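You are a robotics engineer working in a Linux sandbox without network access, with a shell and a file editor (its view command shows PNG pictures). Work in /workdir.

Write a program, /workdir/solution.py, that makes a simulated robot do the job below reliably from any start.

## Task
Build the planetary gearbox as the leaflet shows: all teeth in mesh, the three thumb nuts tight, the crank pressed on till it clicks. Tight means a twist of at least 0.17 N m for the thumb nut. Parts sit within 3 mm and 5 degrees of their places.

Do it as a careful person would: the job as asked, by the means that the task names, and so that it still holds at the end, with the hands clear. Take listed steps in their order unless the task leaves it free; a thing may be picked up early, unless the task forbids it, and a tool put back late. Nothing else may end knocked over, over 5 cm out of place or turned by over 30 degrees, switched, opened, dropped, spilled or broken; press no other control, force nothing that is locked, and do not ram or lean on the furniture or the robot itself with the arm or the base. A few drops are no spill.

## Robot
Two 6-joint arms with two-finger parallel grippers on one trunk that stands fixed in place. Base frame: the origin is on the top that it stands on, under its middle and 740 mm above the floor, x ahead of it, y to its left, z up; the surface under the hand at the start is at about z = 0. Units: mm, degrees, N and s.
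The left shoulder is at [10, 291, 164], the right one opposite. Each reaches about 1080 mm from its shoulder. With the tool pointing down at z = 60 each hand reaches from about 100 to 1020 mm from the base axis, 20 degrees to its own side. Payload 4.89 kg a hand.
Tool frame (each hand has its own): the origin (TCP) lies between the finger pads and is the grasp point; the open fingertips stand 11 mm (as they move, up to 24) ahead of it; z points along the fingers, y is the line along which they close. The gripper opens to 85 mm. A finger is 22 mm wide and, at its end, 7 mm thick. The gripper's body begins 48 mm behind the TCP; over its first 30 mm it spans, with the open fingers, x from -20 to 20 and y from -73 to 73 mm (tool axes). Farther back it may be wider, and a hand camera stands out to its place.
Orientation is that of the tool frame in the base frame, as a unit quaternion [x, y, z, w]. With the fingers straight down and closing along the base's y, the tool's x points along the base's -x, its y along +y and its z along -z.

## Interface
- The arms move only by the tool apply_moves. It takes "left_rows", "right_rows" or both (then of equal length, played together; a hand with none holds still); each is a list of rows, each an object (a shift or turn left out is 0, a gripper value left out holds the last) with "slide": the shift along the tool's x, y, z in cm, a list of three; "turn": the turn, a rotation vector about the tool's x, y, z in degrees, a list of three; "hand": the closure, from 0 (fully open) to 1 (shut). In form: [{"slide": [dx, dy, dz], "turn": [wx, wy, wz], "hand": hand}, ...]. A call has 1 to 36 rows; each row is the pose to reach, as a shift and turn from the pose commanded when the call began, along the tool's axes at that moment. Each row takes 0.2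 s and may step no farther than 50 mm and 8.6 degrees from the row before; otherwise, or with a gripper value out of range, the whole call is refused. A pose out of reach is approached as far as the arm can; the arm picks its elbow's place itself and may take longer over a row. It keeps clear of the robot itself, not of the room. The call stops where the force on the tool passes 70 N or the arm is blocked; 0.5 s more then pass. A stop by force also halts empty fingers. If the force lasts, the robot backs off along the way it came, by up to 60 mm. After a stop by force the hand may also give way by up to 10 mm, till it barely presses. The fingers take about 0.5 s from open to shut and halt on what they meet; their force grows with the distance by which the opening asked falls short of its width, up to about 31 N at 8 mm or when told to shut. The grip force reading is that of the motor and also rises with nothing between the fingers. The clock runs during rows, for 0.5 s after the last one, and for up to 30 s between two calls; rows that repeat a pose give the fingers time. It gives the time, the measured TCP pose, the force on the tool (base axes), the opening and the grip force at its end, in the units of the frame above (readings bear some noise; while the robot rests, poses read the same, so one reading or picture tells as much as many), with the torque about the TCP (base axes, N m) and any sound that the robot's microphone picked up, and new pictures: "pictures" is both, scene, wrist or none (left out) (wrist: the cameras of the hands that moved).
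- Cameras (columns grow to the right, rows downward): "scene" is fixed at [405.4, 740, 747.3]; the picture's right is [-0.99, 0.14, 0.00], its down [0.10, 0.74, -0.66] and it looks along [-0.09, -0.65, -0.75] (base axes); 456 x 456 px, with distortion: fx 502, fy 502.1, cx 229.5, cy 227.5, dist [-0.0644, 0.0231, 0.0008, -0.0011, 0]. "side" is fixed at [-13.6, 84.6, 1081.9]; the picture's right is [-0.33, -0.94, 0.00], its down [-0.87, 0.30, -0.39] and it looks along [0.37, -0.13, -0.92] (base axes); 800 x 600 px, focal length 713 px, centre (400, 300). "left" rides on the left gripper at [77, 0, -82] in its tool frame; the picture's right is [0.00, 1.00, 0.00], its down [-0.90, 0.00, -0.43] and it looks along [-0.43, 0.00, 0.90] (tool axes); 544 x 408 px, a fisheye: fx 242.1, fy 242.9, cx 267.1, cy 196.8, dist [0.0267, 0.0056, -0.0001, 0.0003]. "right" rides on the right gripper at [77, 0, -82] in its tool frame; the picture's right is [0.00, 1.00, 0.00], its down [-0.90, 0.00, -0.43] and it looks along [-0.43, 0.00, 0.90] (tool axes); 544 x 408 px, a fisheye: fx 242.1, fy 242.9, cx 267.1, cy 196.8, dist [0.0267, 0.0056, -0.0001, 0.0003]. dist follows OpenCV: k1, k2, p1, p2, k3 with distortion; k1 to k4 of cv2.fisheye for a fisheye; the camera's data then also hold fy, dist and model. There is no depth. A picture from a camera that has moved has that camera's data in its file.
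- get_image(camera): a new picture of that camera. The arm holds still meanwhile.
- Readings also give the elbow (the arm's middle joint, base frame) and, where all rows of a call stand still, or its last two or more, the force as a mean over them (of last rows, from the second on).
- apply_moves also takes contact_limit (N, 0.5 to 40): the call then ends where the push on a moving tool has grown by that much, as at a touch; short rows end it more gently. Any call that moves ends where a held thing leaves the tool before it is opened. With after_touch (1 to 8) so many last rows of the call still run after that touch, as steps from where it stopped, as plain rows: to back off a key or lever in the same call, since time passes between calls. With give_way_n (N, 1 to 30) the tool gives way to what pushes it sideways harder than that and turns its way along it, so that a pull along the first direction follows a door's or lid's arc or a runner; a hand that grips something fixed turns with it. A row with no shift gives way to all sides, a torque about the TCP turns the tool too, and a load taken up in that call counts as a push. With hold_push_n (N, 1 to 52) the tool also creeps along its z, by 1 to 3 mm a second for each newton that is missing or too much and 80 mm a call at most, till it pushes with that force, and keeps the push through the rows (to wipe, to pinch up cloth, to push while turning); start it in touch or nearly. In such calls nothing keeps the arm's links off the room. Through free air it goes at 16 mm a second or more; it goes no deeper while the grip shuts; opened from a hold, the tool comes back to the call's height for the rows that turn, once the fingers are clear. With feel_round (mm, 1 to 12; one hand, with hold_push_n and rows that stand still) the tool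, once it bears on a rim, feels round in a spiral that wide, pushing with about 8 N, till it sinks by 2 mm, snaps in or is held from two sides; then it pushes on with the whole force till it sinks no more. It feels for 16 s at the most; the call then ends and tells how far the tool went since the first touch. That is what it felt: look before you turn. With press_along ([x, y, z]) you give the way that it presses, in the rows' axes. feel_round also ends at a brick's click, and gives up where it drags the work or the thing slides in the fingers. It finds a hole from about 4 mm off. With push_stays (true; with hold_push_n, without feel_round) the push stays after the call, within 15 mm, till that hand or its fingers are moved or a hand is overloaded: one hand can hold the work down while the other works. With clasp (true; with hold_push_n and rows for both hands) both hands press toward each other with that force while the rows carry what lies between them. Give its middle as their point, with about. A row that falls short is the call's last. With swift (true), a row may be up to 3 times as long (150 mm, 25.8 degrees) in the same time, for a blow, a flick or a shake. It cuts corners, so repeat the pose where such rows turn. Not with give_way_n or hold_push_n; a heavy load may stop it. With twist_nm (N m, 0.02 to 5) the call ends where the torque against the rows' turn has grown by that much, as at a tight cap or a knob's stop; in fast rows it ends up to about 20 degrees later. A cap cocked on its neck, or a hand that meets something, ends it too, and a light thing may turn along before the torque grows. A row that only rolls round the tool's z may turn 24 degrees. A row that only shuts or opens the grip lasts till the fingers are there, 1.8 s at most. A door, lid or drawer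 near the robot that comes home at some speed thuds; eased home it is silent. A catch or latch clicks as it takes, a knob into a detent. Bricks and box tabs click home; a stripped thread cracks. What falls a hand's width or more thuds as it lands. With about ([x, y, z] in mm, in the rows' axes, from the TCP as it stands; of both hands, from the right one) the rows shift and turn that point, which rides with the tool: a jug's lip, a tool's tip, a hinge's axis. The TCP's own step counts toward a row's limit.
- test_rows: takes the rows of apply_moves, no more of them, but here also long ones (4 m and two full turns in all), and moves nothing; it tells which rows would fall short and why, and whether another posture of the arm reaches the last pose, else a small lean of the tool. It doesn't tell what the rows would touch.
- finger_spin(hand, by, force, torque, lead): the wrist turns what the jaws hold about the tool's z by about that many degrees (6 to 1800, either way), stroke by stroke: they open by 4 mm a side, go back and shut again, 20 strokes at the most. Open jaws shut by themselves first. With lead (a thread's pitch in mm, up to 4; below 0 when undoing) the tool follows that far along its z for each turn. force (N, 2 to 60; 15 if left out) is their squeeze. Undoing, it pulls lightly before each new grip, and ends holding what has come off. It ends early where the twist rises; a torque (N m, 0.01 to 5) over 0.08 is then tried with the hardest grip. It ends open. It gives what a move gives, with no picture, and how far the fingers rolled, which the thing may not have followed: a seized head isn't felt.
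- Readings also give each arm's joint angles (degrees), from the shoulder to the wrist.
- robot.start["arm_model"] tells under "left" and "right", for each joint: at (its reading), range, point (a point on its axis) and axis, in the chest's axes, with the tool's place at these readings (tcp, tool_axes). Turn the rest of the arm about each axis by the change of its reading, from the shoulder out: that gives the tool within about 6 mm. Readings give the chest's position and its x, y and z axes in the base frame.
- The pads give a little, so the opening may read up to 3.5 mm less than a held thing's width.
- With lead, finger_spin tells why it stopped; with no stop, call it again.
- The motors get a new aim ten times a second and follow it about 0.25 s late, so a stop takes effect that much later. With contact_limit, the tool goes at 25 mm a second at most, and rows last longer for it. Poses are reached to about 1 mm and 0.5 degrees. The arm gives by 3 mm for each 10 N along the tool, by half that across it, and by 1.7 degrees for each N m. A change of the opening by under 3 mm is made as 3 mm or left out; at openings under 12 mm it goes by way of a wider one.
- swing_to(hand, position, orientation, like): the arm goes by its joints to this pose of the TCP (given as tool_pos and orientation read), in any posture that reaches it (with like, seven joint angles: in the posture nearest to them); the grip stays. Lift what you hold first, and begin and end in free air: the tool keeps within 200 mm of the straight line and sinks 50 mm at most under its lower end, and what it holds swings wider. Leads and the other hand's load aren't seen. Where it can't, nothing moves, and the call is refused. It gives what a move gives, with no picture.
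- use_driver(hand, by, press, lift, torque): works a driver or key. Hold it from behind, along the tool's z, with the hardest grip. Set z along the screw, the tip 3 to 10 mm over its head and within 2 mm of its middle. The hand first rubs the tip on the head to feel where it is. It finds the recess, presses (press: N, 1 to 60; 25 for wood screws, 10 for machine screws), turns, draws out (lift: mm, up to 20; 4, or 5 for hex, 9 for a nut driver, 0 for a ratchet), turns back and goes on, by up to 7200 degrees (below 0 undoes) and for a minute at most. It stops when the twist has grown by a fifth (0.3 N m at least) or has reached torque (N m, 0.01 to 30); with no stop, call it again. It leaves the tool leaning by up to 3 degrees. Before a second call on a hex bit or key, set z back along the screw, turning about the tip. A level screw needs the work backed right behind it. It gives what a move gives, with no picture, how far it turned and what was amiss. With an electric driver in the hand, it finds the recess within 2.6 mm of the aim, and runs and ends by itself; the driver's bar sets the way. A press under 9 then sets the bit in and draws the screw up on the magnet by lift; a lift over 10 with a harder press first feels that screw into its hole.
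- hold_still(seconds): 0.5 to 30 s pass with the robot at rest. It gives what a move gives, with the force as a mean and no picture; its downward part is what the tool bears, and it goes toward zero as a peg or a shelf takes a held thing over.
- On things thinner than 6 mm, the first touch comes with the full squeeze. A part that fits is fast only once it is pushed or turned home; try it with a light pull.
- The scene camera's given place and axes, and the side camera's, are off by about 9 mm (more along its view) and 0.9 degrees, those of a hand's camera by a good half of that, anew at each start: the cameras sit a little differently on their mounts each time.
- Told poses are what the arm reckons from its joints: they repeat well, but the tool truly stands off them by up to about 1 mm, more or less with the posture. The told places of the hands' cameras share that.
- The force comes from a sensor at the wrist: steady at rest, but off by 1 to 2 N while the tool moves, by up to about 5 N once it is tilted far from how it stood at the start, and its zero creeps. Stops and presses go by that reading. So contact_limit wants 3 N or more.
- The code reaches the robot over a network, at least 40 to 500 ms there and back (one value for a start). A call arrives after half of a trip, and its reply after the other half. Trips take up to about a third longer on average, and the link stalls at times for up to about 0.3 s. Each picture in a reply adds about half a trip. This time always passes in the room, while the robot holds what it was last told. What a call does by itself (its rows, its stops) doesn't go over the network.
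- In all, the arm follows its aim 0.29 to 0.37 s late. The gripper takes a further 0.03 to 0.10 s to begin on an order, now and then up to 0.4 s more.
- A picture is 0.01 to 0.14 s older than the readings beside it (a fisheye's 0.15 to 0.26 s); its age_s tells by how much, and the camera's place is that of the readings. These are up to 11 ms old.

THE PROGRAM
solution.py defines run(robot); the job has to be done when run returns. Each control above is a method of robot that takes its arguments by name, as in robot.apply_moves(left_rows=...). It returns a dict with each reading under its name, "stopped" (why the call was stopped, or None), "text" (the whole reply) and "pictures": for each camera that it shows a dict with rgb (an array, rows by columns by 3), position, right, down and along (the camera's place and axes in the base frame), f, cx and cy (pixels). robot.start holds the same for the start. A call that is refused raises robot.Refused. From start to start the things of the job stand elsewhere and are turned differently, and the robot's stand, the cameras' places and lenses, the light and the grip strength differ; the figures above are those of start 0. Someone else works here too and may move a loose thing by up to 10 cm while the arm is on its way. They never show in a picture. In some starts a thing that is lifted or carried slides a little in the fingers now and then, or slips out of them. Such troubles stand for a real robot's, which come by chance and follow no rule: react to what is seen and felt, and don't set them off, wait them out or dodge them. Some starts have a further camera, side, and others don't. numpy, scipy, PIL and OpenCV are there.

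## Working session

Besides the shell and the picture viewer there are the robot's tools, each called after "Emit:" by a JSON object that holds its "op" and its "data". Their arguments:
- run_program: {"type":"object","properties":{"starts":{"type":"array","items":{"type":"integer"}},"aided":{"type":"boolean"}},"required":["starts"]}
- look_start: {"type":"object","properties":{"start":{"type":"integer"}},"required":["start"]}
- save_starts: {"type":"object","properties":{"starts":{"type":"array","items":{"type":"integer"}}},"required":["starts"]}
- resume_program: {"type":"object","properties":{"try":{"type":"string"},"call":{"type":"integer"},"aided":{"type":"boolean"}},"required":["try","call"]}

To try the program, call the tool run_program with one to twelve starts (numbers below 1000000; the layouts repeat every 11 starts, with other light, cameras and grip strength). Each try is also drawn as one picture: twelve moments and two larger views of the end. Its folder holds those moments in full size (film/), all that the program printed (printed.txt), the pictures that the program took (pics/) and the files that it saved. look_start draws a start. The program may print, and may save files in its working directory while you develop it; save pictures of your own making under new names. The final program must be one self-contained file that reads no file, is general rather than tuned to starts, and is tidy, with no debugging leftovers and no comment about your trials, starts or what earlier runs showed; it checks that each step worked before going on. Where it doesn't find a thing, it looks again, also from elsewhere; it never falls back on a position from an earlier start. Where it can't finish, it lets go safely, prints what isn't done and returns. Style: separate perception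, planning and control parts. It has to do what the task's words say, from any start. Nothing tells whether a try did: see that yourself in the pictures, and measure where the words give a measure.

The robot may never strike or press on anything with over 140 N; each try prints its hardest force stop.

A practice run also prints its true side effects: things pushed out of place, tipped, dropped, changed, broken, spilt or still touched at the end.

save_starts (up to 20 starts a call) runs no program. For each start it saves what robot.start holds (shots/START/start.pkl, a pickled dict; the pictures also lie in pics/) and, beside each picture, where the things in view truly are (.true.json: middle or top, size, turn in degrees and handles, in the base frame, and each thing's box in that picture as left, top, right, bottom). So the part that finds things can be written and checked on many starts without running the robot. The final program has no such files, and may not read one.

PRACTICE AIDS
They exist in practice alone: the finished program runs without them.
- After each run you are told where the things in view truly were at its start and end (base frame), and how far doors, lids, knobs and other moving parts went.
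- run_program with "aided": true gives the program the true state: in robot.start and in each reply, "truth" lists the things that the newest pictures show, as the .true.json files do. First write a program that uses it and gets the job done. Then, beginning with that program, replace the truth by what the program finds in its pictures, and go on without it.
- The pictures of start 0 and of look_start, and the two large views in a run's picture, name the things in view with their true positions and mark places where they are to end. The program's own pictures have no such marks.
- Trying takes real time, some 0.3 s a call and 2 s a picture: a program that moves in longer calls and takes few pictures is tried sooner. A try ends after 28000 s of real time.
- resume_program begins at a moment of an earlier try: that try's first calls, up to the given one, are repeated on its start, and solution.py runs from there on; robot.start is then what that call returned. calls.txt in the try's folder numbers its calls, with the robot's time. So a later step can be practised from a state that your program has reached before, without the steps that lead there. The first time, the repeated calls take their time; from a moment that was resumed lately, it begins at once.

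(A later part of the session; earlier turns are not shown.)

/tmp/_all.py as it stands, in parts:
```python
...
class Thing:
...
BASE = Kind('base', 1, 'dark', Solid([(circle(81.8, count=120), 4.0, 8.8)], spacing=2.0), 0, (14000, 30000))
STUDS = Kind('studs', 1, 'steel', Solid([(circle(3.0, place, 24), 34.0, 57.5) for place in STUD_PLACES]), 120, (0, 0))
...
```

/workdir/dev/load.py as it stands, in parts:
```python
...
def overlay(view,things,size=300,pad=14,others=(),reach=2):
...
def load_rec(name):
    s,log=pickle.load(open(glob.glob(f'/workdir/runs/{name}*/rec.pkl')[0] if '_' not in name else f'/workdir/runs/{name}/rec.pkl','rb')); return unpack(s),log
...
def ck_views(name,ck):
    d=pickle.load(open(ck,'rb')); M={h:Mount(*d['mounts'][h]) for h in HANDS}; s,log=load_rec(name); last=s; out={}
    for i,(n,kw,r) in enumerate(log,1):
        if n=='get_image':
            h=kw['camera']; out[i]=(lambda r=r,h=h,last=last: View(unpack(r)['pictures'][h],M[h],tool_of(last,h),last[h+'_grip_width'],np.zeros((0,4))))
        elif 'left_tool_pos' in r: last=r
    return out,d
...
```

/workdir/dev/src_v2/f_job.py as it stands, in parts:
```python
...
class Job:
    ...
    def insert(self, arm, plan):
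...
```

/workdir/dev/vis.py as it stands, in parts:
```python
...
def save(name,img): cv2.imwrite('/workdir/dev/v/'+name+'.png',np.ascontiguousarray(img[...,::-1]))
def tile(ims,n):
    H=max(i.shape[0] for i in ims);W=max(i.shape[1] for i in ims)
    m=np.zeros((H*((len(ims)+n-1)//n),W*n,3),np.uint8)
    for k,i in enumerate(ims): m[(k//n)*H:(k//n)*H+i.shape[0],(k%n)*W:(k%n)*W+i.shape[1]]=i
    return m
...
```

```bash
cd /workdir; cat > /tmp/a.py <<'EOF'
import sys; sys.path.insert(0,'/workdir/dev')
exec(open('/workdir/dev/load.py').read())
s,log=load_rec('021_start6')
for i in (80,83,86,87,88):
    n,kw,r=log[i-1]
    print(i,n,[ (t['name'],t['centre'],t.get('yaw'),t.get('tilt')) for t in r.get('truth',[]) if 'ring' in t['name'] or 'base' in t['name']], r.get('left_orientation'))
V,d=ck_views('021_start6','/workdir/runs/021_start6/ck87.pkl')
ims=[]
for i in (80,83):
    v=V[i](); 
    ims.append(overlay(v,[Thing(BASE,d['base']),Thing(STUDS,d['base'])],size=700))
vis.save('a',vis.tile(ims,2))
EOF
sed -n 1,60p dev/vis.py; python /tmp/a.py
```

```text
import numpy as np, cv2, pickle
def rect(pic, f=500, size=(900,700), R=None):
    """pinhole view of a fisheye picture"""
    K=np.array([[pic['f'],0,pic['cx']],[0,pic['fy'],pic['cy']],[0,0,1]])
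    P=np.array([[f,0,size[0]/2],[0,f,size[1]/2],[0,0,1]])
    m1,m2=cv2.fisheye.initUndistortRectifyMap(K,np.array(pic['dist'],float),np.eye(3) if R is None else R,P,size,cv2.CV_32FC1)
    return cv2.remap(pic['rgb'],m1,m2,cv2.INTER_CUBIC)
def save(name,img): cv2.imwrite('/workdir/dev/v/'+name+'.png',np.ascontiguousarray(img[...,::-1]))
def tile(ims,n):
    H=max(i.shape[0] for i in ims);W=max(i.shape[1] for i in ims)
    m=np.zeros((H*((len(ims)+n-1)//n),W*n,3),np.uint8)
    for k,i in enumerate(ims): m[(k//n)*H:(k//n)*H+i.shape[0],(k%n)*W:(k%n)*W+i.shape[1]]=i
    return m
def project(pic,P):
    P=np.asarray(P,float); d=P-pic['position']
    x=d@pic['right'];y=d@pic['down'];z=d@pic['along']
    r=np.hypot(x,y)+1e-9; th=np.arctan2(r,z); k=pic['dist']; t2=th*th
    td=th*(1+t2*(k[0]+t2*(k[1]+t2*(k[2]+t2*k[3]))))
    return np.stack([pic['cx']+pic['f']*td*x/r,pic['cy']+pic['fy']*td*y/r],-1)
def plane(pic,o,u,v,w,h,s):
    a,b=np.meshgrid((np.arange(int(w*s))+.5)/s-w/2,(np.arange(int(h*s))+.5)/s-h/2)
    uv=project(pic,np.array(o)+a[...,None]*np.array(u)+b[...,None]*np.array(v)).astype(np.float32)
    return cv2.remap(pic['rgb'],uv[...,0],uv[...,1],cv2.INTER_CUBIC)
def aim(pic,P,w,n=300):
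    """pinhole zoom toward point P covering w mm"""
    P=np.array(P,float); z=P-pic['position']; z/=np.linalg.norm(z)
    x=np.cross(z,[0,0,1.]) if abs(z[2])<0.995 else -np.array(pic['right']); x/=np.linalg.norm(x); y=np.cross(z,x)
    return plane(pic,P,x,y,w,w,n/w)
80 get_image [('gearbox base', [276.0, 0.0, 29.0], -79.0, 0), ('ring gear', [351.0, -47.0, 85.0], -78.0, 0), ('bearing bridge', [381.0, -357.0, 7.0], -72.0, 0)] None
83 get_image [('gearbox base', [276.0, 0.0, 29.0], -79.0, 0), ('ring gear', [283.0, 1.0, 92.0], -78.0, 0), ('bearing bridge', [381.0, -357.0, 7.0], -72.0, 0)] None
86 apply_moves [('gearbox base', [276.0, 0.0, 29.0], -79.0, 0), ('ring gear', [282.0, 3.0, 64.0], -77.0, 9), ('bearing bridge', [381.0, -357.0, 7.0], -72.0, 0)] [-0.061, 0.996, -0.055, 0.032]
87 apply_moves [('gearbox base', [276.0, 0.0, 29.0], -79.0, 0), ('ring gear', [282.0, 3.0, 64.0], -77.0, 8), ('bearing bridge', [381.0, -357.0, 7.0], -72.0, 0)] [-0.061, 0.996, -0.056, 0.032]
88 apply_moves [('gearbox base', [266.0, -5.0, 52.0], -87.0, 4), ('ring gear', [282.0, 3.0, 92.0], -77.0, 7), ('bearing bridge', [381.0, -357.0, 7.0], -72.0, 0)] [-0.061, 0.996, -0.054, 0.031]
```

View /workdir/dev/v/a.png

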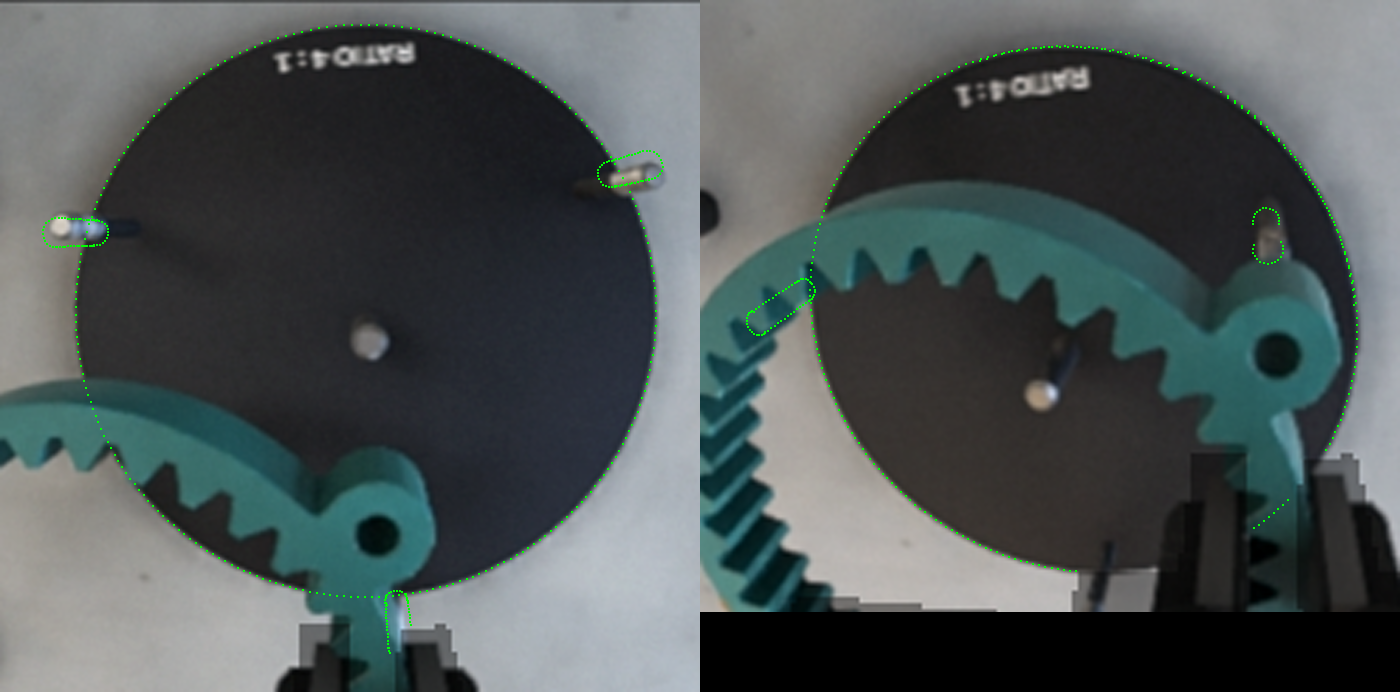

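```bash
cd /workdir; for r in runs/020_start* runs/021_start*; do echo "== $r"; grep -h "# calib\|#     base \|stopped at\|feel_round\|=====\|seated ring\|#     ring" $r/trace.txt | awk '/\(1, 0\)/{exit} {print}' | sed -e 's/# calib \(left\|right\).*\] \(\[[^]]*\] yaw\)/calib \1 \2/' | cut -c1-130 | grep -v =====; done
```

```text
== runs/020_start0
   calib left [270.25 -39.94   0.2 ] yaw -8.92 tilt 0.01 0.8436194895591648
   calib right [270.16 -40.21   0.26] yaw -9.09 tilt 0.01 0.8109090909090909
   #     base [270.33 -39.73  -0.04] yaw -8.98 tilt 0.01 0.75 234 moved [ 0.17  0.47 -0.04]
   #     base [270.26 -39.77  -0.1 ] yaw -9.03 tilt 0.00 0.8 420 moved [-0.07 -0.04 -0.1 ]
   # stopped at 9.84 [ 0.19 -0.1 ] [-0.06  0.14 -0.2 ]
   #     ring gear [270.49 -39.55   9.75] yaw -9.67 tilt 0.00 0.77 1146 moved [ 0.22  0.22 -0.25]
   #     base [270.03 -39.78   0.04] yaw -9.55 tilt 0.00 0.85 249 moved [-0.46 -0.22  0.04]
   # seated ring gear [ 0.03  0.01 -0.33] -0.0 0.79 1139
   #     ring gear [270.55 -39.56  10.08] yaw -9.74 tilt 0.00 0.88 785 moved [ 0.07 -0.01  0.08]
   #     base [270.42 -39.76   0.06] yaw -8.84 tilt 0.00 0.91 173 moved [0.33 0.03 0.06]
   #     ring gear [270.57 -39.54  10.06] yaw -9.72 tilt 0.00 0.82 1085 moved [0.01 0.03 0.06]
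   #     base [270.44 -39.71  -0.24] yaw -8.86 tilt 0.00 0.8 334 moved [ 0.    0.02 -0.24]
   # stopped at 9.85 [ 0.54 -0.21] [-0.05 -0.02 -0.08]
   #     ring gear [270.38 -39.65   9.85] yaw -9.63 tilt 0.00 0.82 1330 moved [-0.19 -0.11 -0.15]
   #     base [270.3  -39.83  -0.69] yaw -8.89 tilt 0.00 0.79 267 moved [ 0.06 -0.   -0.69]
   #     ring gear [270.63 -39.62   9.91] yaw -9.69 tilt 0.00 0.82 1227 moved [ 0.25  0.02 -0.09]
   #     base [270.47 -39.78  -0.25] yaw -8.91 tilt 0.00 0.73 261 moved [-0.08  0.03 -0.25]
   #     ring gear [270.69 -39.72   9.92] yaw -9.66 tilt 0.00 0.81 2022 moved [ 0.06 -0.1  -0.08]
   #     base [270.57 -39.85  -0.27] yaw -9.00 tilt 0.00 0.72 495 moved [ 0.04  0.02 -0.27]
   # stopped at 39.22 [ 0.19 -0.94] [ 0.26 -0.02  0.12]
147 apply_moves {'left_rows': 8, 'hold_push_n': 9.0, 'feel_round': 2.5} t=248.9 p=[242.1, -17.0, 55.4] F=[-0.8, -0.5, 2.3] M=[0.13
   # stopped at 18.81 [-2.37 -0.8 ] [-0.11 -0.12 -0.  ]
   #     ring gear [270.26 -39.85  10.04] yaw -9.30 tilt 0.00 0.8 1005 moved [-0.43 -0.13  0.04]
   #     base [270.28 -39.9    0.22] yaw -10.76 tilt 0.00 0.89 224 moved [0.14 0.09 0.22]
   #     ring gear [270.15 -39.9   10.23] yaw -9.42 tilt 0.00 0.75 1173 moved [-0.11 -0.05  0.23]
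   #     base [270.49 -39.78  -0.69] yaw -9.10 tilt 0.00 0.79 263 moved [ 0.32  0.17 -0.69]
   #     ring gear [270.12 -39.98  10.23] yaw -9.46 tilt 0.00 0.73 1843 moved [-0.03 -0.08  0.23]
   #     base [270.48 -39.86  -0.5 ] yaw -9.15 tilt 0.00 0.78 507 moved [ 0.01 -0.   -0.5 ]
   # stopped at 19.18 [0.18 0.45] [-0.19  0.29  0.02]
   #     ring gear [270.57 -40.55  10.07] yaw -9.19 tilt 0.00 0.75 1082 moved [ 0.44 -0.57  0.07]
   #     base [270.38 -40.2    0.15] yaw -9.39 tilt 0.00 0.79 279 moved [-0.54  0.23  0.15]
   #     ring gear [270.16 -40.06  10.04] yaw -9.06 tilt 0.00 0.83 973 moved [-0.4   0.49  0.04]
   #     base [270.08 -39.73   0.08] yaw -9.07 tilt 0.00 0.79 210 moved [ 0.11 -0.02  0.08]
   #     ring gear [270.36 -40.27  10.03] yaw -9.02 tilt 0.00 0.79 1820 moved [ 0.19 -0.21  0.03]
   #     base [270.41 -40.09  -0.53] yaw -9.04 tilt 0.00 0.77 451 moved [ 0.13 -0.15 -0.53]
   # stopped at 17.86 [ 0.47 -0.58] [ 0.    0.28 -0.14]
   #     ring gear [270.58 -39.8    9.99] yaw -8.73 tilt 0.00 0.81 1192 moved [ 0.23  0.47 -0.01]
   #     base [270.3  -40.07  -0.47] yaw -8.77 tilt 0.00 0.75 261 moved [-0.34 -0.45 -0.47]
   #     ring gear [270.62 -39.42   9.92] yaw -8.74 tilt 0.00 0.84 1170 moved [ 0.04  0.38 -0.08]
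   #     base [270.36 -39.65  -0.15] yaw -8.91 tilt 0.00 0.82 232 moved [ 0.02  0.03 -0.15]
   #     ring gear [270.69 -39.59   9.94] yaw -8.74 tilt 0.00 0.81 2153 moved [ 0.07 -0.17 -0.06]
   #     base [270.45 -39.78  -0.48] yaw -8.90 tilt 0.00 0.82 537 moved [ 0.02  0.04 -0.48]
   # stopped at 43.42 [ 0.51 -0.25] [ 0.04 -0.19 -0.12]
216 apply_moves {'left_rows': 8, 'hold_push_n': 9.0, 'feel_round': 2.5} t=364.2 p=[271.1, -39.8, 67.6] F=[-0.6, -0.3, 1.2] M=[0.07
   # stopped at 21.6 [-2.71 -0.92] [-0.11 -0.01  0.  ]
   # stopped at 21.62 [-1.37 -0.71] [-0.13 -0.31 -2.27]
221 apply_moves {'left_rows': 8, 'hold_push_n': 9.0, 'feel_round': 2.5} t=375.4 p=[270.2, -41.4, 67.4] F=[-1.7, -1.2, 1.4] M=[0.02
   # stopped at 21.39 [-3.6  -2.43] [0.   0.   0.11]
   # stopped at 21.85 [-1.28 -0.46] [-0.29  0.14  0.09]
226 apply_moves {'left_rows': 8, 'hold_push_n': 9.0, 'feel_round': 2.5} t=398.6 p=[267.9, -38.1, 67.5] F=[2.2, 7.4, 6.4] M=[0.18, 
   # stopped at 21.51 [-6.05  1.48] [0.13 0.01 0.92]
   # stopped at 21.55 [-5.03 -0.22] [-0.05  0.16 -5.01]
231 apply_moves {'left_rows': 8, 'hold_push_n': 9.0, 'feel_round': 2.5} t=421.5 p=[266.4, -36.3, 67.7] F=[-5.0, -9.5, 10.3] M=[0.0
   # stopped at 21.76 [-7.97  1.98] [ 0.27 -0.19  0.81]
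   # stopped at 21.78 [-5.85  3.28] [0.1  0.61 6.27]
236 apply_moves {'left_rows': 8, 'hold_push_n': 9.0, 'feel_round': 2.5} t=434.0 p=[264.3, -34.0, 67.6] F=[0.6, 1.8, 1.2] M=[0.23, 
   # stopped at 21.66 [-10.05   4.87] [-0.11 -0.01  0.  ]
   # stopped at 21.47 [-7.75  2.96] [-0.3   0.47 -6.93]
241 apply_moves {'left_rows': 8, 'hold_push_n': 9.0, 'feel_round': 2.5} t=448.8 p=[262.0, -35.8, 67.7] F=[1.6, -2.5, 0.5] M=[-0.06
   # stopped at 21.66 [-12.56   2.75] [-0.21 -0.14  0.01]
   # stopped at 21.57 [-10.18   3.43] [0.44 0.49 9.  ]
246 apply_moves {'left_rows': 8, 'hold_push_n': 9.0, 'feel_round': 2.5} t=472.1 p=[259.8, -32.3, 67.5] F=[-3.1, -9.3, 9.4] M=[-0.0
   # stopped at 21.57 [-14.86   7.79] [0.13 0.01 0.46]
   #     ring gear [266.94 -34.32  10.04] yaw -6.22 tilt 0.00 0.12 169 moved [-3.75  5.26  0.04]
   #     ring gear [259.74 -29.64  10.  ] yaw -6.27 tilt 0.00 0.74 1035 moved [0. 0. 0.]
   #     base [259.52 -29.84  -0.  ] yaw -6.42 tilt 0.00 0.73 206 moved [0. 0. 0.]
   #     ring gear [259.74 -29.64  10.  ] yaw -6.27 tilt 0.00 0.76 2022 moved [0. 0. 0.]
   #     base [259.52 -29.84  -0.  ] yaw -6.42 tilt 0.00 0.72 480 moved [0. 0. 0.]
   # stopped at 43.91 [ 0.41 -0.51] [0.07 0.06 0.32]
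299 apply_moves {'left_rows': 8, 'hold_push_n': 9.0, 'feel_round': 2.5} t=550.5 p=[260.7, -29.3, 68.4] F=[-0.1, -1.2, 1.6] M=[0.23
   # stopped at 22.67 [-2.39 -0.2 ] [-0.11 -0.01  0.  ]
   # stopped at 22.68 [-2.04 -0.29] [ 0.51 -0.33 -1.84]
304 apply_moves {'left_rows': 8, 'hold_push_n': 9.0, 'feel_round': 2.5} t=573.3 p=[256.6, -31.4, 67.6] F=[6.0, 3.4, 7.9] M=[0.13, 
   # stopped at 21.85 [-5.98 -2.38] [ 0.23  0.03 -0.  ]
   # stopped at 21.98 [-2.88 -0.7 ] [ 0.4  -0.38  2.35]
309 apply_moves {'left_rows': 8, 'hold_push_n': 9.0, 'feel_round': 2.5} t=586.0 p=[255.0, -26.0, 67.8] F=[0.2, 1.7, 1.6] M=[0.25, 
   # stopped at 22.0 [-8.2   2.74] [-0.24  0.09 -0.11]
   # stopped at 22.11 [-5.1   0.93] [-0.2   0.04 -3.98]
314 apply_moves {'left_rows': 8, 'hold_push_n': 9.0, 'feel_round': 2.5} t=608.6 p=[248.9, -27.9, 67.9] F=[5.8, -3.1, 6.8] M=[0.12,
   # stopped at 22.11 [-14.3    0.32] [0.13 0.02 0.69]
   # stopped at 22.14 [-11.37   0.42] [0.03 0.51 7.05]
319 apply_moves {'left_rows': 8, 'hold_push_n': 9.0, 'feel_round': 2.5} t=621.3 p=[248.0, -29.1, 67.8] F=[-0.1, -0.5, 2.0] M=[0.16
   # stopped at 22.01 [-15.39  -0.72] [0. 0. 0.]
   # stopped at 21.73 [-12.65  -1.18] [-0.47  0.21 -7.87]
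324 apply_moves {'left_rows': 8, 'hold_push_n': 9.0, 'feel_round': 2.5} t=634.4 p=[245.7, -28.1, 67.8] F=[0.2, -0.3, 0.5] M=[0.18,
   # stopped at 22.13 [-17.7  -0.2] [-0.12 -0.02 -0.11]
   # stopped at 23.14 [-14.85  -0.02] [-0.42  0.39 10.83]
329 apply_moves {'left_rows': 8, 'hold_push_n': 9.0, 'feel_round': 2.5} t=649.2 p=[245.7, -28.3, 67.7] F=[0.7, -0.5, 0.7] M=[-0.01
   # stopped at 21.83 [-17.78   0.25] [ 0.1   0.13 -0.  ]
   #     ring gear [259.74 -29.64  10.  ] yaw -6.27 tilt 0.00 0.03 39 moved [0. 0. 0.]
   #     ring gear [245.47 -29.35  10.  ] yaw -5.25 tilt 0.00 0.71 990 moved [0. 0. 0.]
   #     base [245.24 -29.56  -0.  ] yaw -5.41 tilt 0.00 0.61 173 moved [ 0.  0. -0.]
   #     ring gear [245.47 -29.35  10.  ] yaw -5.25 tilt 0.00 0.69 1843 moved [0. 0. 0.]
   #     base [245.05 -28.79  -0.25] yaw -5.32 tilt 0.00 0.8 527 moved [-0.2   0.77 -0.25]
   # stopped at 30.2 [-1.07 -0.47] [0.25 0.12 0.15]
   # stopped at 25.89 [-0.7 -0.2] [ 0.03 -0.01 -0.14]
385 apply_moves {'left_rows': 8, 'hold_push_n': 9.0, 'feel_round': 2.5} t=741.8 p=[239.5, -28.9, 67.4] F=[5.7, -4.7, 7.9] M=[0.07,
   # stopped at 21.74 [-8.84 -1.67] [ 0.25 -0.08  0.35]
   # stopped at 21.68 [-6.26 -0.78] [-0.18 -0.27  3.81]
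390 apply_moves {'left_rows': 8, 'hold_push_n': 9.0, 'feel_round': 2.5} t=765.0 p=[236.5, -27.5, 67.3] F=[-8.9, 0.6, 11.0] M=[0.05
   # stopped at 21.71 [-12.94   0.56] [ 0.12 -0.1  -0.23]
   # stopped at 21.38 [-3.23  0.21] [-0.18 -0.27 -1.01]
395 apply_moves {'left_rows': 8, 'hold_push_n': 9.0, 'feel_round': 2.5} t=778.7 p=[242.6, -23.7, 67.3] F=[0.2, -0.1, 1.0] M=[0.14,
   # stopped at 21.6 [-6.05  2.79] [ 0.25 -0.07 -0.01]
   # stopped at 21.83 [-4.51  2.25] [-0.22  0.43  7.94]
400 apply_moves {'left_rows': 8, 'hold_push_n': 9.0, 'feel_round': 2.5} t=793.2 p=[242.0, -25.2, 67.8] F=[1.5, -4.3, 1.2] M=[-0.12
   # stopped at 21.71 [-7.34  2.94] [ 0.11  0.01 -0.02]
   # stopped at 21.92 [-5.68  2.9 ] [ 0.33  0.54 -5.84]
405 apply_moves {'left_rows': 8, 'hold_push_n': 9.0, 'feel_round': 2.5} t=807.5 p=[239.4, -23.4, 67.4] F=[0.3, -1.3, -0.3] M=[0.06
   # stopped at 21.72 [-9.79  4.46] [ 0.23  0.04 -0.01]
   # stopped at 21.73 [-8.29  3.95] [ 0.67  0.55 10.29]
410 apply_moves {'left_rows': 8, 'hold_push_n': 9.0, 'feel_round': 2.5} t=830.4 p=[236.6, -22.7, 67.1] F=[5.9, -4.4, 4.8] M=[-0.04
   # stopped at 21.49 [-12.38   5.7 ] [-0.22 -0.02  0.46]
   #     ring gear [245.47 -29.35  10.  ] yaw -5.25 tilt 0.00 0.04 56 moved [0. 0. 0.]
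== runs/020_start1
   calib left [296.93  92.71   0.37] yaw 39.08 tilt 0.01 0.7252609603340292
   calib right [297.14  92.92   0.58] yaw 39.28 tilt 0.01 0.761744966442953
   #     base [296.78  92.95   0.52] yaw 39.06 tilt 0.01 0.76 250 moved [-0.35  0.03  0.52]
   #     base [296.44  92.78   0.98] yaw 39.56 tilt 0.00 0.84 387 moved [-0.34 -0.18  0.98]
   # stopped at 56.64 [-0.22 -0.3 ] [ 0.02  0.06 -0.22]
87 apply_moves {'left_rows': 8, 'hold_push_n': 9.0, 'feel_round': 2.5} t=135.1 p=[292.7, 150.1, 37.3] F=[0.5, -0.2, 2.3] M=[-0.02,
   # stopped at 9.43 [0.66 0.36] [0. 0. 0.]
   #     ring gear [297.85  93.1    9.97] yaw 40.41 tilt 0.00 0.74 1100 moved [ 1.41  0.32 -0.03]
   #     base [297.36  92.46  -0.28] yaw 40.53 tilt 0.00 0.84 249 moved [-0.48 -0.65 -0.28]
   # seated ring gear [ 0.   -0.01 -0.05] -0.0 0.74 1085
   #     ring gear [297.66  93.83  10.02] yaw 40.40 tilt 0.00 0.83 813 moved [-0.18  0.73  0.02]
   #     base [297.25  93.41   0.51] yaw 39.57 tilt 0.00 0.82 214 moved [0.07 0.22 0.51]
   #     ring gear [297.71  93.73  10.05] yaw 40.37 tilt 0.00 0.76 1102 moved [ 0.05 -0.09  0.05]
   #     base [297.28  93.37   0.32] yaw 39.75 tilt 0.00 0.79 413 moved [-0.02  0.06  0.32]
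   # stopped at 10.1 [0.18 0.68] [ 0.11  0.13 -0.18]
   #     ring gear [297.52  93.67  10.04] yaw 40.40 tilt 0.00 0.72 1152 moved [-0.2  -0.06  0.04]
   #     base [297.01  93.25  -0.22] yaw 40.06 tilt 0.00 0.74 253 moved [-0.07 -0.06 -0.22]
   #     ring gear [297.48  93.67  10.15] yaw 40.37 tilt 0.00 0.74 1049 moved [-0.04 -0.    0.15]
   #     base [297.08  93.21  -0.24] yaw 39.76 tilt 0.00 0.69 250 moved [ 0.11 -0.04 -0.24]
   #     ring gear [297.3   93.55  10.13] yaw 40.41 tilt 0.00 0.71 1827 moved [-0.18 -0.12  0.13]
   #     base [296.99  93.11   0.08] yaw 39.64 tilt 0.00 0.77 518 moved [0.09 0.02 0.08]
   # stopped at 19.48 [0.27 0.6 ] [ 0.12 -0.11 -0.36]
   #     ring gear [297.85  93.25  10.17] yaw 40.01 tilt 0.00 0.68 917 moved [ 0.55 -0.31  0.17]
   #     base [296.9   92.74  -0.02] yaw 40.12 tilt 0.00 0.86 263 moved [-0.64 -0.06 -0.02]
   #     ring gear [298.05  93.89   9.97] yaw 40.02 tilt 0.00 0.75 1021 moved [ 0.2   0.64 -0.03]
   #     base [297.34  93.22  -0.57] yaw 39.99 tilt 0.00 0.69 237 moved [ 0.24 -0.16 -0.57]
   #     ring gear [298.06  93.66  10.03] yaw 40.04 tilt 0.00 0.74 1681 moved [ 0.01 -0.23  0.03]
   #     base [297.33  92.81  -0.09] yaw 40.14 tilt 0.00 0.7 470 moved [-0.01 -0.18 -0.09]
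   # stopped at 17.84 [ 0.04 -0.22] [ 0.08 -0.03 -0.1 ]
   #     ring gear [297.96  93.04   9.91] yaw 40.31 tilt 0.00 0.78 889 moved [-0.1  -0.61 -0.09]
   #     base [297.23  92.57  -0.21] yaw 41.07 tilt 0.00 0.81 217 moved [-0.01  0.38 -0.21]
   #     ring gear [298.18  93.61   9.95] yaw 40.22 tilt 0.00 0.8 1011 moved [ 0.22  0.57 -0.05]
   #     base [297.56  93.18   0.43] yaw 40.04 tilt 0.00 0.75 207 moved [0.12 0.03 0.43]
   #     ring gear [298.13  93.42   9.93] yaw 40.26 tilt 0.00 0.78 1792 moved [-0.05 -0.19 -0.07]
   #     base [297.53  93.08  -0.49] yaw 39.88 tilt 0.00 0.71 439 moved [ 0.01  0.1  -0.49]
   # stopped at 17.4 [-0.05 -0.2 ] [-0.06  0.02  0.05]
   #     ring gear [298.25  93.35   9.83] yaw 40.24 tilt 0.00 0.77 1065 moved [ 0.12 -0.07 -0.17]
   #     base [297.74  93.12  -1.33] yaw 39.80 tilt 0.00 0.72 261 moved [ 0.09  0.1  -1.33]
   #     ring gear [298.25  93.35  10.  ] yaw 40.24 tilt 0.00 0.73 1050 moved [-0.  0.  0.]
   #     base [297.74  93.12  -0.  ] yaw 39.80 tilt 0.00 0.66 218 moved [0. 0. 0.]
   #     ring gear [298.25  93.35  10.  ] yaw 40.24 tilt 0.00 0.67 1777 moved [0. 0. 0.]
   #     base [297.74  93.12  -0.  ] yaw 39.80 tilt 0.00 0.71 497 moved [0. 0. 0.]
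   # stopped at 17.91 [-0.27  0.07] [ 0.21  0.02 -0.18]
   #     ring gear [298.25  93.35  10.  ] yaw 40.24 tilt 0.00 0.62 783 moved [ 0. -0.  0.]
   #     base [297.74  93.12  -0.  ] yaw 39.80 tilt 0.00 0.77 253 moved [ 0.  0. -0.]
   #     ring gear [298.25  93.35  10.  ] yaw 40.24 tilt 0.00 0.6 692 moved [ 0. -0.  0.]
   #     base [297.74  93.12  -0.  ] yaw 39.80 tilt 0.00 0.78 239 moved [0. 0. 0.]
   #     ring gear [298.25  93.35  10.  ] yaw 40.24 tilt 0.00 0.61 1100 moved [0. 0. 0.]
   #     base [297.25  92.57  -0.23] yaw 39.91 tilt 0.00 0.84 436 moved [-0.49 -0.55 -0.23]
   # stopped at 29.51 [ 0.42 -0.57] [-0.17  0.2   0.21]
   #     ring gear [298.25  93.35  10.  ] yaw 40.24 tilt 0.00 0.53 371 moved [0. 0. 0.]
   #     ring gear [298.21  93.72   9.86] yaw 40.48 tilt 0.00 0.79 1119 moved [-0.04  0.36 -0.14]
   #     ring gear [298.21  93.72  10.  ] yaw 40.48 tilt 0.00 0.77 1728 moved [0. 0. 0.]
   # stopped at 30.05 [0.69 0.43] [-0.03 -0.04 -0.13]
   #     ring gear [298.21  93.72  10.  ] yaw 40.48 tilt 0.00 0.83 794 moved [0. 0. 0.]
   #     ring gear [298.21  93.72  10.  ] yaw 40.48 tilt 0.00 0.72 514 moved [0. 0. 0.]
   #     ring gear [298.21  93.72  10.  ] yaw 40.48 tilt 0.00 0.78 1562 moved [0. 0. 0.]
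   # stopped at 28.64 [-0.25 -0.1 ] [ 0.07  0.01 -0.12]
   #     ring gear [297.98  93.64   9.75] yaw 40.45 tilt 0.00 0.84 1103 moved [-0.23 -0.08 -0.25]
   #     ring gear [297.98  93.64  10.  ] yaw 40.45 tilt 0.00 0.75 949 moved [0. 0. 0.]
   #     ring gear [297.98  93.64  10.  ] yaw 40.45 tilt 0.00 0.75 1229 moved [0. 0. 0.]
   # stopped at 45.07 [ 0.83 -0.08] [ 0.02 -0.15 -0.22]
   #     ring gear [297.98  93.64  10.  ] yaw 40.45 tilt 0.00 0.73 626 moved [0. 0. 0.]
   #     ring gear [297.98  93.64  10.  ] yaw 40.45 tilt 0.00 0.7 659 moved [ 0. -0.  0.]
< truncated lines 181-247 >
.... 0. 0.]
   #     base [275.11  -1.36   0.  ] yaw 41.12 tilt 0.00 0.55 327 moved [ 0.  0. -0.]
   # stopped at 29.92 [0.34 0.01] [-0.15  0.07  0.16]
   #     ring gear [275.5   -1.98  10.  ] yaw 41.12 tilt 0.00 0.58 646 moved [0. 0. 0.]
   #     ring gear [275.5   -1.98  10.  ] yaw 41.12 tilt 0.00 0.39 470 moved [0. 0. 0.]
   #     ring gear [275.75  -0.79  10.05] yaw 41.12 tilt 0.00 0.84 1006 moved [0.24 0.09 0.05]
   #     ring gear [275.75  -0.79  10.  ] yaw 41.12 tilt 0.00 0.85 1657 moved [ 0. -0.  0.]
   # stopped at 29.62 [-0.18  0.54] [-0.02  0.16 -0.22]
   #     ring gear [275.75  -0.79  10.  ] yaw 41.12 tilt 0.00 0.85 799 moved [ 0. -0.  0.]
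   #     ring gear [275.75  -0.79  10.  ] yaw 41.12 tilt 0.00 0.74 534 moved [0. 0. 0.]
   #     ring gear [275.75  -0.79  10.  ] yaw 41.12 tilt 0.01 0.82 1696 moved [0. 0. 0.]
   # stopped at 29.79 [0.16 0.42] [ 0.02 -0.05 -0.01]
   #     ring gear [275.75  -0.79  10.  ] yaw 41.12 tilt 0.01 0.86 1184 moved [0. 0. 0.]
   #     ring gear [275.75  -0.79  10.  ] yaw 41.12 tilt 0.02 0.83 878 moved [0. 0. 0.]
   #     ring gear [275.75  -0.79  10.  ] yaw 41.12 tilt 0.03 0.81 1307 moved [0. 0. 0.]
   # stopped at 59.28 [0.8  0.23] [-0.16 -0.07  0.  ]
323 apply_moves {'right_rows': 8, 'hold_push_n': 9.0, 'feel_round': 2.5} t=647.7 p=[276.6, -0.4, 74.6] F=[-0.2, -0.9, 1.5] M=[0.1,
   # stopped at 44.58 [ 1.04 -0.41] [0. 0. 0.]
   #     ring gear [275.75  -0.79  10.  ] yaw 41.12 tilt 0.05 0.78 710 moved [0. 0. 0.]
   #     ring gear [275.75  -0.79  10.  ] yaw 41.12 tilt 0.08 0.67 387 moved [-0. -0.  0.]
   #     ring gear [275.46  -1.1    9.57] yaw 41.21 tilt 0.15 0.81 1326 moved [-0.3  -0.32 -0.43]
   # stopped at 56.55 [0.64 0.33] [-0.11  0.07  0.22]
   #     ring gear [275.46  -1.1   10.  ] yaw 41.21 tilt 0.25 0.27 278 moved [0. 0. 0.]
   #     ring gear [275.46  -1.1   10.  ] yaw 41.21 tilt 0.25 0.16 161 moved [0. 0. 0.]
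   #     ring gear [275.46  -1.1   10.  ] yaw 41.21 tilt 0.25 0.15 153 moved [0. 0. 0.]
   #     ring gear [275.46  -1.1   10.  ] yaw 41.21 tilt 0.25 0.15 154 moved [0. 0. 0.]
   #     ring gear [275.46  -1.1   10.  ] yaw 41.21 tilt 0.25 0.12 121 moved [0. 0. 0.]
   #     ring gear [275.46  -1.1   10.  ] yaw 41.21 tilt 0.25 0.16 142 moved [0. 0. 0.]
   #     ring gear [272.04  -0.01  10.  ] yaw 70.17 tilt 0.44 0.54 437 moved [0. 0. 0.]
   #     ring gear [272.12   0.19  10.16] yaw 70.24 tilt 0.76 0.58 813 moved [0.08 0.2  0.16]
   # stopped at 52.8 [0.27 0.28] [-0.16  0.08 -0.14]
   #     ring gear [272.12   0.19  10.  ] yaw 70.26 tilt 1.31 0.54 294 moved [0. 0. 0.]
   #     ring gear [272.12   0.19  10.  ] yaw 70.33 tilt 2.27 0.52 185 moved [ 0. -0.  0.]
   #     ring gear [272.12   0.19   9.99] yaw 70.51 tilt 3.94 0.66 67 moved [ 0. -0.  0.]
   #     ring gear [272.11   0.2    9.96] yaw 71.08 tilt 6.81 0.02 2 moved [0. 0. 0.]
   #     ring gear [272.11   0.2    9.96] yaw 71.08 tilt 6.81 0.02 2 moved [0. 0. 0.]
   #     ring gear [272.11   0.2    9.96] yaw 71.08 tilt 6.81 0.02 2 moved [0. 0. 0.]
   #     ring gear [271.98   0.01   9.9 ] yaw 131.86 tilt 11.77 0.41 7 moved [ 0. -0.  0.]
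== runs/020_start8
   calib left [187.64 118.72   0.42] yaw 31.86 tilt 0.01 0.7968026924694994
   calib right [186.94 118.31   0.44] yaw 31.83 tilt 0.01 0.7637725870427501
   #     base [187.87 118.81   0.44] yaw 31.58 tilt 0.01 0.77 285 moved [0.92 0.5  0.44]
   #     base [187.7  118.71   0.81] yaw 31.83 tilt 0.00 0.81 387 moved [-0.17 -0.1   0.81]
   # stopped at 9.92 [ 0.61 -0.09] [-0.08 -0.12  0.2 ]
   #     ring gear [187.77 118.95   9.9 ] yaw 31.99 tilt 0.00 0.78 1176 moved [ 0.07  0.24 -0.1 ]
   #     base [187.58 118.48  -0.12] yaw 32.25 tilt 0.00 0.86 248 moved [-0.19 -0.47 -0.12]
   # seated ring gear [ 0.01 -0.01 -0.13] -0.0 0.8 1168
   #     ring gear [187.59 119.68  10.57] yaw 31.97 tilt 0.00 0.88 833 moved [-0.18  0.72  0.57]
   #     base [187.72 118.83   0.64] yaw 32.03 tilt 0.00 0.89 234 moved [ 0.32 -0.37  0.64]
   #     ring gear [187.68 119.71  10.64] yaw 31.98 tilt 0.00 0.79 1104 moved [0.08 0.03 0.64]
   #     base [187.77 118.82   0.49] yaw 31.92 tilt 0.00 0.83 427 moved [-0.04 -0.05  0.49]
   # stopped at 10.07 [ 0.23 -0.02] [ 0.07  0.02 -0.3 ]
   #     ring gear [187.62 119.84  10.2 ] yaw 31.97 tilt 0.00 0.78 1259 moved [-0.06  0.13  0.2 ]
   #     base [187.75 118.99  -0.04] yaw 31.67 tilt 0.00 0.78 267 moved [ 0.03  0.04 -0.04]
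   #     ring gear [187.74 119.46  10.34] yaw 31.97 tilt 0.00 0.83 1090 moved [ 0.12 -0.38  0.34]
   #     base [187.88 118.8    0.21] yaw 31.87 tilt 0.00 0.77 210 moved [0.01 0.19 0.21]
   #     ring gear [187.71 119.5   10.32] yaw 31.98 tilt 0.00 0.79 2033 moved [-0.03  0.04  0.32]
   #     base [187.82 118.78  -0.14] yaw 31.87 tilt 0.00 0.75 442 moved [-0.02 -0.05 -0.14]
   # stopped at 18.21 [ 0.62 -0.49] [-0.12 -0.2  -0.27]
   #     ring gear [188.53 119.79  10.05] yaw 31.68 tilt 0.00 0.79 1242 moved [0.82 0.3  0.05]
   #     base [187.85 118.91  -0.15] yaw 31.45 tilt 0.00 0.77 264 moved [-0.79 -0.17 -0.15]
   #     ring gear [188.5  119.51   9.98] yaw 31.66 tilt 0.00 0.8 1124 moved [-0.03 -0.29 -0.02]
   #     base [187.99 118.79  -0.9 ] yaw 31.68 tilt 0.00 0.72 249 moved [ 0.17  0.16 -0.9 ]
   #     ring gear [188.57 119.47   9.95] yaw 31.64 tilt 0.00 0.8 1986 moved [ 0.07 -0.04 -0.05]
   #     base [188.04 118.7   -0.55] yaw 31.68 tilt 0.00 0.74 493 moved [-0.01 -0.05 -0.55]
   # stopped at 39.35 [ 0.98 -1.17] [-0.16 -0.17 -0.05]
169 apply_moves {'left_rows': 8, 'hold_push_n': 9.0, 'feel_round': 2.5} t=287.7 p=[156.3, 117.1, 75.7] F=[-0.3, 1.4, 9.3] M=[0.08,
   # stopped at 38.85 [ 3.83 -0.97] [-0.23 -0.07  0.36]
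   # stopped at 39.05 [ 0.7  -0.36] [-0.02 -0.15  0.41]
174 apply_moves {'left_rows': 8, 'hold_push_n': 9.0, 'feel_round': 2.5} t=310.3 p=[151.6, 117.4, 75.7] F=[0.4, -3.5, 7.2] M=[0.15,
   # stopped at 39.05 [-0.58 -0.  ] [-0.23 -0.08  0.47]
   # stopped at 38.95 [-0.21 -0.37] [ 0.03 -0.09 -0.22]
179 apply_moves {'left_rows': 8, 'hold_push_n': 9.0, 'feel_round': 2.5} t=323.5 p=[152.8, 121.3, 66.7] F=[0.3, -0.5, 2.3] M=[0.14,
   # stopped at 29.75 [-0.35  3.34] [0. 0. 0.]
   # stopped at 29.95 [-0.42 -0.14] [-0.02 -0.06  0.22]
   # stopped at 21.85 [-0.57 -0.79] [-0.28  0.09  0.11]
187 apply_moves {'left_rows': 8, 'hold_push_n': 9.0, 'feel_round': 2.5} t=352.3 p=[147.9, 118.9, 54.9] F=[6.4, 5.2, 8.4] M=[0.25, 
   # stopped at 18.06 [-4.67  0.86] [ 0.11  0.02 -0.11]
   #     ring gear [185.33 120.46   9.86] yaw 30.87 tilt 0.00 0.83 923 moved [-3.24  0.99 -0.14]
   #     base [185.75 120.7   -0.24] yaw 29.98 tilt 0.00 0.74 223 moved [ 0.96  1.   -0.24]
   #     ring gear [185.13 120.22  10.29] yaw 30.86 tilt 0.00 0.8 1170 moved [-0.2  -0.24  0.29]
   #     base [185.84 120.32   0.55] yaw 30.92 tilt 0.00 0.73 247 moved [ 0.28 -0.14  0.55]
   #     ring gear [185.1  120.28  10.14] yaw 30.87 tilt 0.00 0.75 1787 moved [-0.03  0.06  0.14]
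   #     base [185.58 120.42   0.34] yaw 30.74 tilt 0.00 0.75 467 moved [-0.22  0.04  0.34]
   # stopped at 19.41 [ 0.1  -0.49] [-0.05 -0.41 -0.28]
   #     ring gear [186.47 120.61  10.17] yaw 31.13 tilt 0.00 0.75 1024 moved [1.37 0.33 0.17]
   #     base [185.66 120.57  -0.23] yaw 30.48 tilt 0.00 0.86 254 moved [-1.29 -0.19 -0.23]
   #     ring gear [186.3  119.97  10.13] yaw 31.14 tilt 0.00 0.81 1159 moved [-0.16 -0.64  0.13]
   #     base [185.56 120.24  -0.52] yaw 30.83 tilt 0.00 0.79 268 moved [ 0.06  0.32 -0.52]
   #     ring gear [186.3  119.97  10.  ] yaw 31.14 tilt 0.00 0.77 1954 moved [0. 0. 0.]
   #     base [185.56 120.24  -0.  ] yaw 30.83 tilt 0.00 0.79 537 moved [0. 0. 0.]
   # stopped at 24.88 [-0.42  0.16] [-0.15 -0.12  0.14]
248 apply_moves {'left_rows': 8, 'hold_push_n': 9.0, 'feel_round': 2.5} t=456.9 p=[180.8, 118.7, 67.2] F=[3.0, -4.0, 8.3] M=[0.01,
   # stopped at 20.45 [-7.34 -1.08] [-0.1   0.12  0.34]
   #     ring gear [186.3  119.97  10.  ] yaw 31.14 tilt 0.00 0.11 141 moved [0. 0. 0.]
   #     ring gear [186.3  119.97  10.  ] yaw 31.14 tilt 0.00 0.09 121 moved [0. 0. 0.]
   #     ring gear [180.29 118.53  10.  ] yaw 31.67 tilt 0.00 0.68 845 moved [0. 0. 0.]
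   #     base [179.54 118.8   -0.  ] yaw 31.37 tilt 0.00 0.83 275 moved [ 0. -0. -0.]
   #     ring gear [180.29 118.53  10.  ] yaw 31.67 tilt 0.00 0.68 1268 moved [0. 0. 0.]
   #     base [179.54 118.8   -0.  ] yaw 31.37 tilt 0.00 0.84 442 moved [0. 0. 0.]
   # stopped at 38.9 [ 0.47 -0.58] [-0.12 -0.13 -0.33]
294 apply_moves {'left_rows': 8, 'hold_push_n': 9.0, 'feel_round': 2.5} t=544.5 p=[145.4, 181.6, 55.6] F=[2.5, 3.1, 6.5] M=[0.14, 
   # stopped at 29.2 [2.26 3.44] [-0.   -0.    0.62]
   #     ring gear [180.29 118.53  10.  ] yaw 31.67 tilt 0.00 0.15 90 moved [0. 0. 0.]
   #     ring gear [180.29 118.53  10.  ] yaw 31.67 tilt 0.00 0.1 140 moved [0. 0. 0.]
   #     ring gear [179.09 122.46  10.  ] yaw 29.34 tilt 0.00 0.68 961 moved [0. 0. 0.]
   #     ring gear [179.09 122.46  10.  ] yaw 29.34 tilt 0.00 0.69 1939 moved [0. 0. 0.]
   # stopped at 29.6 [0.47 0.  ] [-0.24  0.13 -0.05]
   #     ring gear [179.09 122.46  10.  ] yaw 29.34 tilt 0.00 0.74 1010 moved [0. 0. 0.]
   #     ring gear [179.09 122.46  10.  ] yaw 29.34 tilt 0.00 0.38 244 moved [0. 0. 0.]
   #     ring gear [178.75 122.22  10.  ] yaw 29.33 tilt 0.00 0.78 504 moved [0. 0. 0.]
   #     ring gear [178.75 122.22  10.  ] yaw 29.33 tilt 0.00 0.75 1436 moved [0. 0. 0.]
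   # stopped at 30.16 [-0.06  0.09] [-0.14 -0.1   0.19]
   #     ring gear [178.75 122.22  10.  ] yaw 29.33 tilt 0.00 0.7 900 moved [0. 0. 0.]
   #     ring gear [178.75 122.22  10.  ] yaw 29.33 tilt 0.00 0.74 902 moved [0. 0. 0.]
   #     ring gear [178.75 122.22  10.  ] yaw 29.33 tilt 0.00 0.79 1322 moved [0. 0. 0.]
   # stopped at 44.93 [ 0.11 -0.09] [ 0.06 -0.04  0.07]
   #     ring gear [178.75 122.22  10.  ] yaw 29.33 tilt 0.00 0.81 742 moved [0. 0. 0.]
   #     ring gear [178.75 122.22  10.  ] yaw 29.33 tilt 0.00 0.59 600 moved [0. 0. 0.]
   #     ring gear [178.75 122.22  10.  ] yaw 29.33 tilt 0.00 0.59 957 moved [0. 0. 0.]
   # stopped at 56.16 [0.37 0.63] [0.04 0.11 0.12]
   #     ring gear [178.75 122.22  10.  ] yaw 29.34 tilt 0.00 0.21 143 moved [0. 0. 0.]
   #     ring gear [178.75 122.22  10.  ] yaw 29.34 tilt 0.00 0.12 77 moved [0. 0. 0.]
   #     ring gear [178.75 122.22  10.  ] yaw 29.34 tilt 0.00 0.11 75 moved [0. 0. 0.]
   #     ring gear [178.75 122.22  10.  ] yaw 29.34 tilt 0.00 0.15 96 moved [0. 0. 0.]
   #     ring gear [178.75 122.22  10.  ] yaw 29.34 tilt 0.00 0.14 92 moved [0. 0. 0.]
   #     ring gear [178.75 122.22  10.  ] yaw 29.34 tilt 0.00 0.09 94 moved [0. 0. 0.]
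   #     ring gear [176.24 127.17  10.  ] yaw -1.46 tilt 0.00 0.48 459 moved [0. 0. 0.]
   #     ring gear [176.19 127.01  10.  ] yaw -11.40 tilt 0.00 0.44 412 moved [0. 0. 0.]
   #     ring gear [176.17 127.03  10.  ] yaw -61.40 tilt 0.00 0.42 359 moved [0. 0. 0.]
   #     ring gear [176.32 127.13  10.01] yaw -71.42 tilt 0.00 0.45 342 moved [0. 0. 0.]
== runs/021_start0
   calib left [270.25 -40.01   0.18] yaw -9.03 tilt 0.01 0.8355845365626455
   calib right [270.17 -40.23   0.18] yaw -9.21 tilt 0.01 0.8057944771389769
   #     base [270.44 -40.12   0.17] yaw -8.94 tilt 0.01 0.74 231 moved [0.27 0.11 0.17]
   #     base [270.42 -39.99   0.24] yaw -8.98 tilt 0.00 0.8 416 moved [-0.02  0.13  0.24]
   # stopped at 9.93 [-0.05  0.09]
   #     ring gear [270.6  -40.15   9.89] yaw -9.57 tilt 0.00 0.78 1161 moved [ 0.18 -0.16 -0.11]
   #     base [270.09 -40.12   0.01] yaw -9.62 tilt 0.00 0.85 249 moved [-0.5   0.04  0.01]
   # seated ring gear [ 0.01  0.   -0.14] -0.0 0.8 1147
== runs/021_start1
   calib left [296.8   92.67   0.27] yaw 39.46 tilt 0.01 0.7532522031053294
   calib right [297.15  93.04   0.21] yaw 39.28 tilt 0.01 0.7637431808644566
   #     base [296.61  92.87   0.68] yaw 39.19 tilt 0.01 0.71 231 moved [-0.54 -0.17  0.68]
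   #     base [296.58  92.8    1.1 ] yaw 38.83 tilt 0.00 0.84 386 moved [-0.03 -0.07  1.1 ]
   # stopped at 9.89 [ 0.44 -0.27]
   #     ring gear [297.7   92.78   9.89] yaw 39.48 tilt 0.00 0.72 1078 moved [ 1.11 -0.02 -0.11]
   #     base [296.74  92.46  -0.23] yaw 39.72 tilt 0.00 0.83 246 moved [-0.95 -0.32 -0.23]
   # seated ring gear [ 0.02 -0.02 -0.17] 0.0 0.73 1067
== runs/021_start2
   calib left [286.57  29.24   0.31] yaw -24.57 tilt 0.00 0.824
   calib right [286.54  29.49   0.24] yaw -24.21 tilt 0.01 0.8243494423791822
   #     base [286.5   29.35   0.08] yaw -24.34 tilt 0.01 0.86 227 moved [-0.04 -0.14  0.08]
   #     base [286.65  29.21  -0.07] yaw -24.26 tilt 0.00 0.85 463 moved [ 0.15 -0.14 -0.07]
   # stopped at 55.69 [-0.38 -0.14]
86 apply_moves {'left_rows': 8, 'hold_push_n': 9.0, 'feel_round': 2.5} t=166.1 p=[286.8, -28.0, 36.9] F=[-0.1, 0.3, 1.7] M=[-0.03,
   # stopped at 9.76 [0.2  0.06]
   #     ring gear [285.9   29.26  10.15] yaw 95.70 tilt 0.00 0.82 1282 moved [-0.75  0.05  0.15]
   #     base [286.25  29.14   0.48] yaw -24.56 tilt 0.00 0.72 276 moved [ 0.35 -0.12  0.48]
   # seated ring gear [-0.01 -0.02  0.22] -0.0 0.84 1256
== runs/021_start3
   calib left [314.83 -33.97   0.67] yaw 31.06 tilt 0.00 0.7650727650727651
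   calib right [314.95 -33.99   0.53] yaw 30.99 tilt 0.01 0.7658148303309593
   #     base [315.16 -33.77   0.22] yaw 30.78 tilt 0.01 0.75 251 moved [0.22 0.22 0.22]
   #     base [315.12 -33.81   0.18] yaw 30.90 tilt 0.00 0.83 366 moved [-0.04 -0.04  0.18]
   # stopped at 55.69 [-0.02 -0.29]
87 apply_moves {'left_rows': 8, 'hold_push_n': 9.0, 'feel_round': 2.5} t=180.4 p=[321.5, -90.8, 37.4] F=[0.2, 0.5, 1.2] M=[0.1, 0.
   # stopped at 8.76 [-0.19 -0.63]
   #     ring gear [315.78 -34.86   9.96] yaw 30.98 tilt 0.00 0.77 1148 moved [ 0.65 -1.05 -0.04]
   #     base [315.24 -34.6   -0.13] yaw 30.80 tilt 0.00 0.85 256 moved [-0.54  0.26 -0.13]
   # seated ring gear [-0.    0.   -0.04] -0.0 0.79 1146
== runs/021_start4
   calib left [207.42 -30.6    0.26] yaw 56.80 tilt 0.01 0.8043290043290043
   calib right [207.26 -31.29   0.06] yaw 57.04 tilt 0.01 0.7951135876553793
   #     base [207.16 -30.52   0.15] yaw 56.84 tilt 0.01 0.78 245 moved [-0.1   0.77  0.15]
   #     base [207.21 -30.69   0.07] yaw 56.91 tilt 0.00 0.83 416 moved [ 0.05 -0.17  0.07]
   # stopped at 9.93 [ 0.49 -0.56]
   #     ring gear [207.11 -30.83   9.73] yaw 57.01 tilt 0.00 0.77 1173 moved [-0.1  -0.14 -0.27]
   #     base [207.41 -30.78  -0.51] yaw 56.91 tilt 0.00 0.71 279 moved [ 0.31  0.06 -0.51]
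   # seated ring gear [ 0.04  0.   -0.38] -0.0 0.78 1152
== runs/021_start6
   calib left [275.01  -1.44   0.2 ] yaw 41.51 tilt 0.01 0.7790844183116338
   calib right [275.15  -0.31   0.27] yaw 41.32 tilt 0.01 0.7786227291930714
   #     base [275.14  -1.5    0.54] yaw 40.91 tilt 0.01 0.8 265 moved [-0.01 -1.19  0.54]
   #     base [275.17  -1.35   0.01] yaw 43.02 tilt 0.00 0.85 353 moved [0.03 0.15 0.01]
   # stopped at 58.1 [-0.1  -0.37]
86 apply_moves {'left_rows': 8, 'hold_push_n': 9.0, 'feel_round': 2.5} t=184.7 p=[267.3, 58.6, 73.5] F=[0.4, -0.6, 0.1] M=[0.06, -
   # stopped at 52.73 [0.66 0.43]
```

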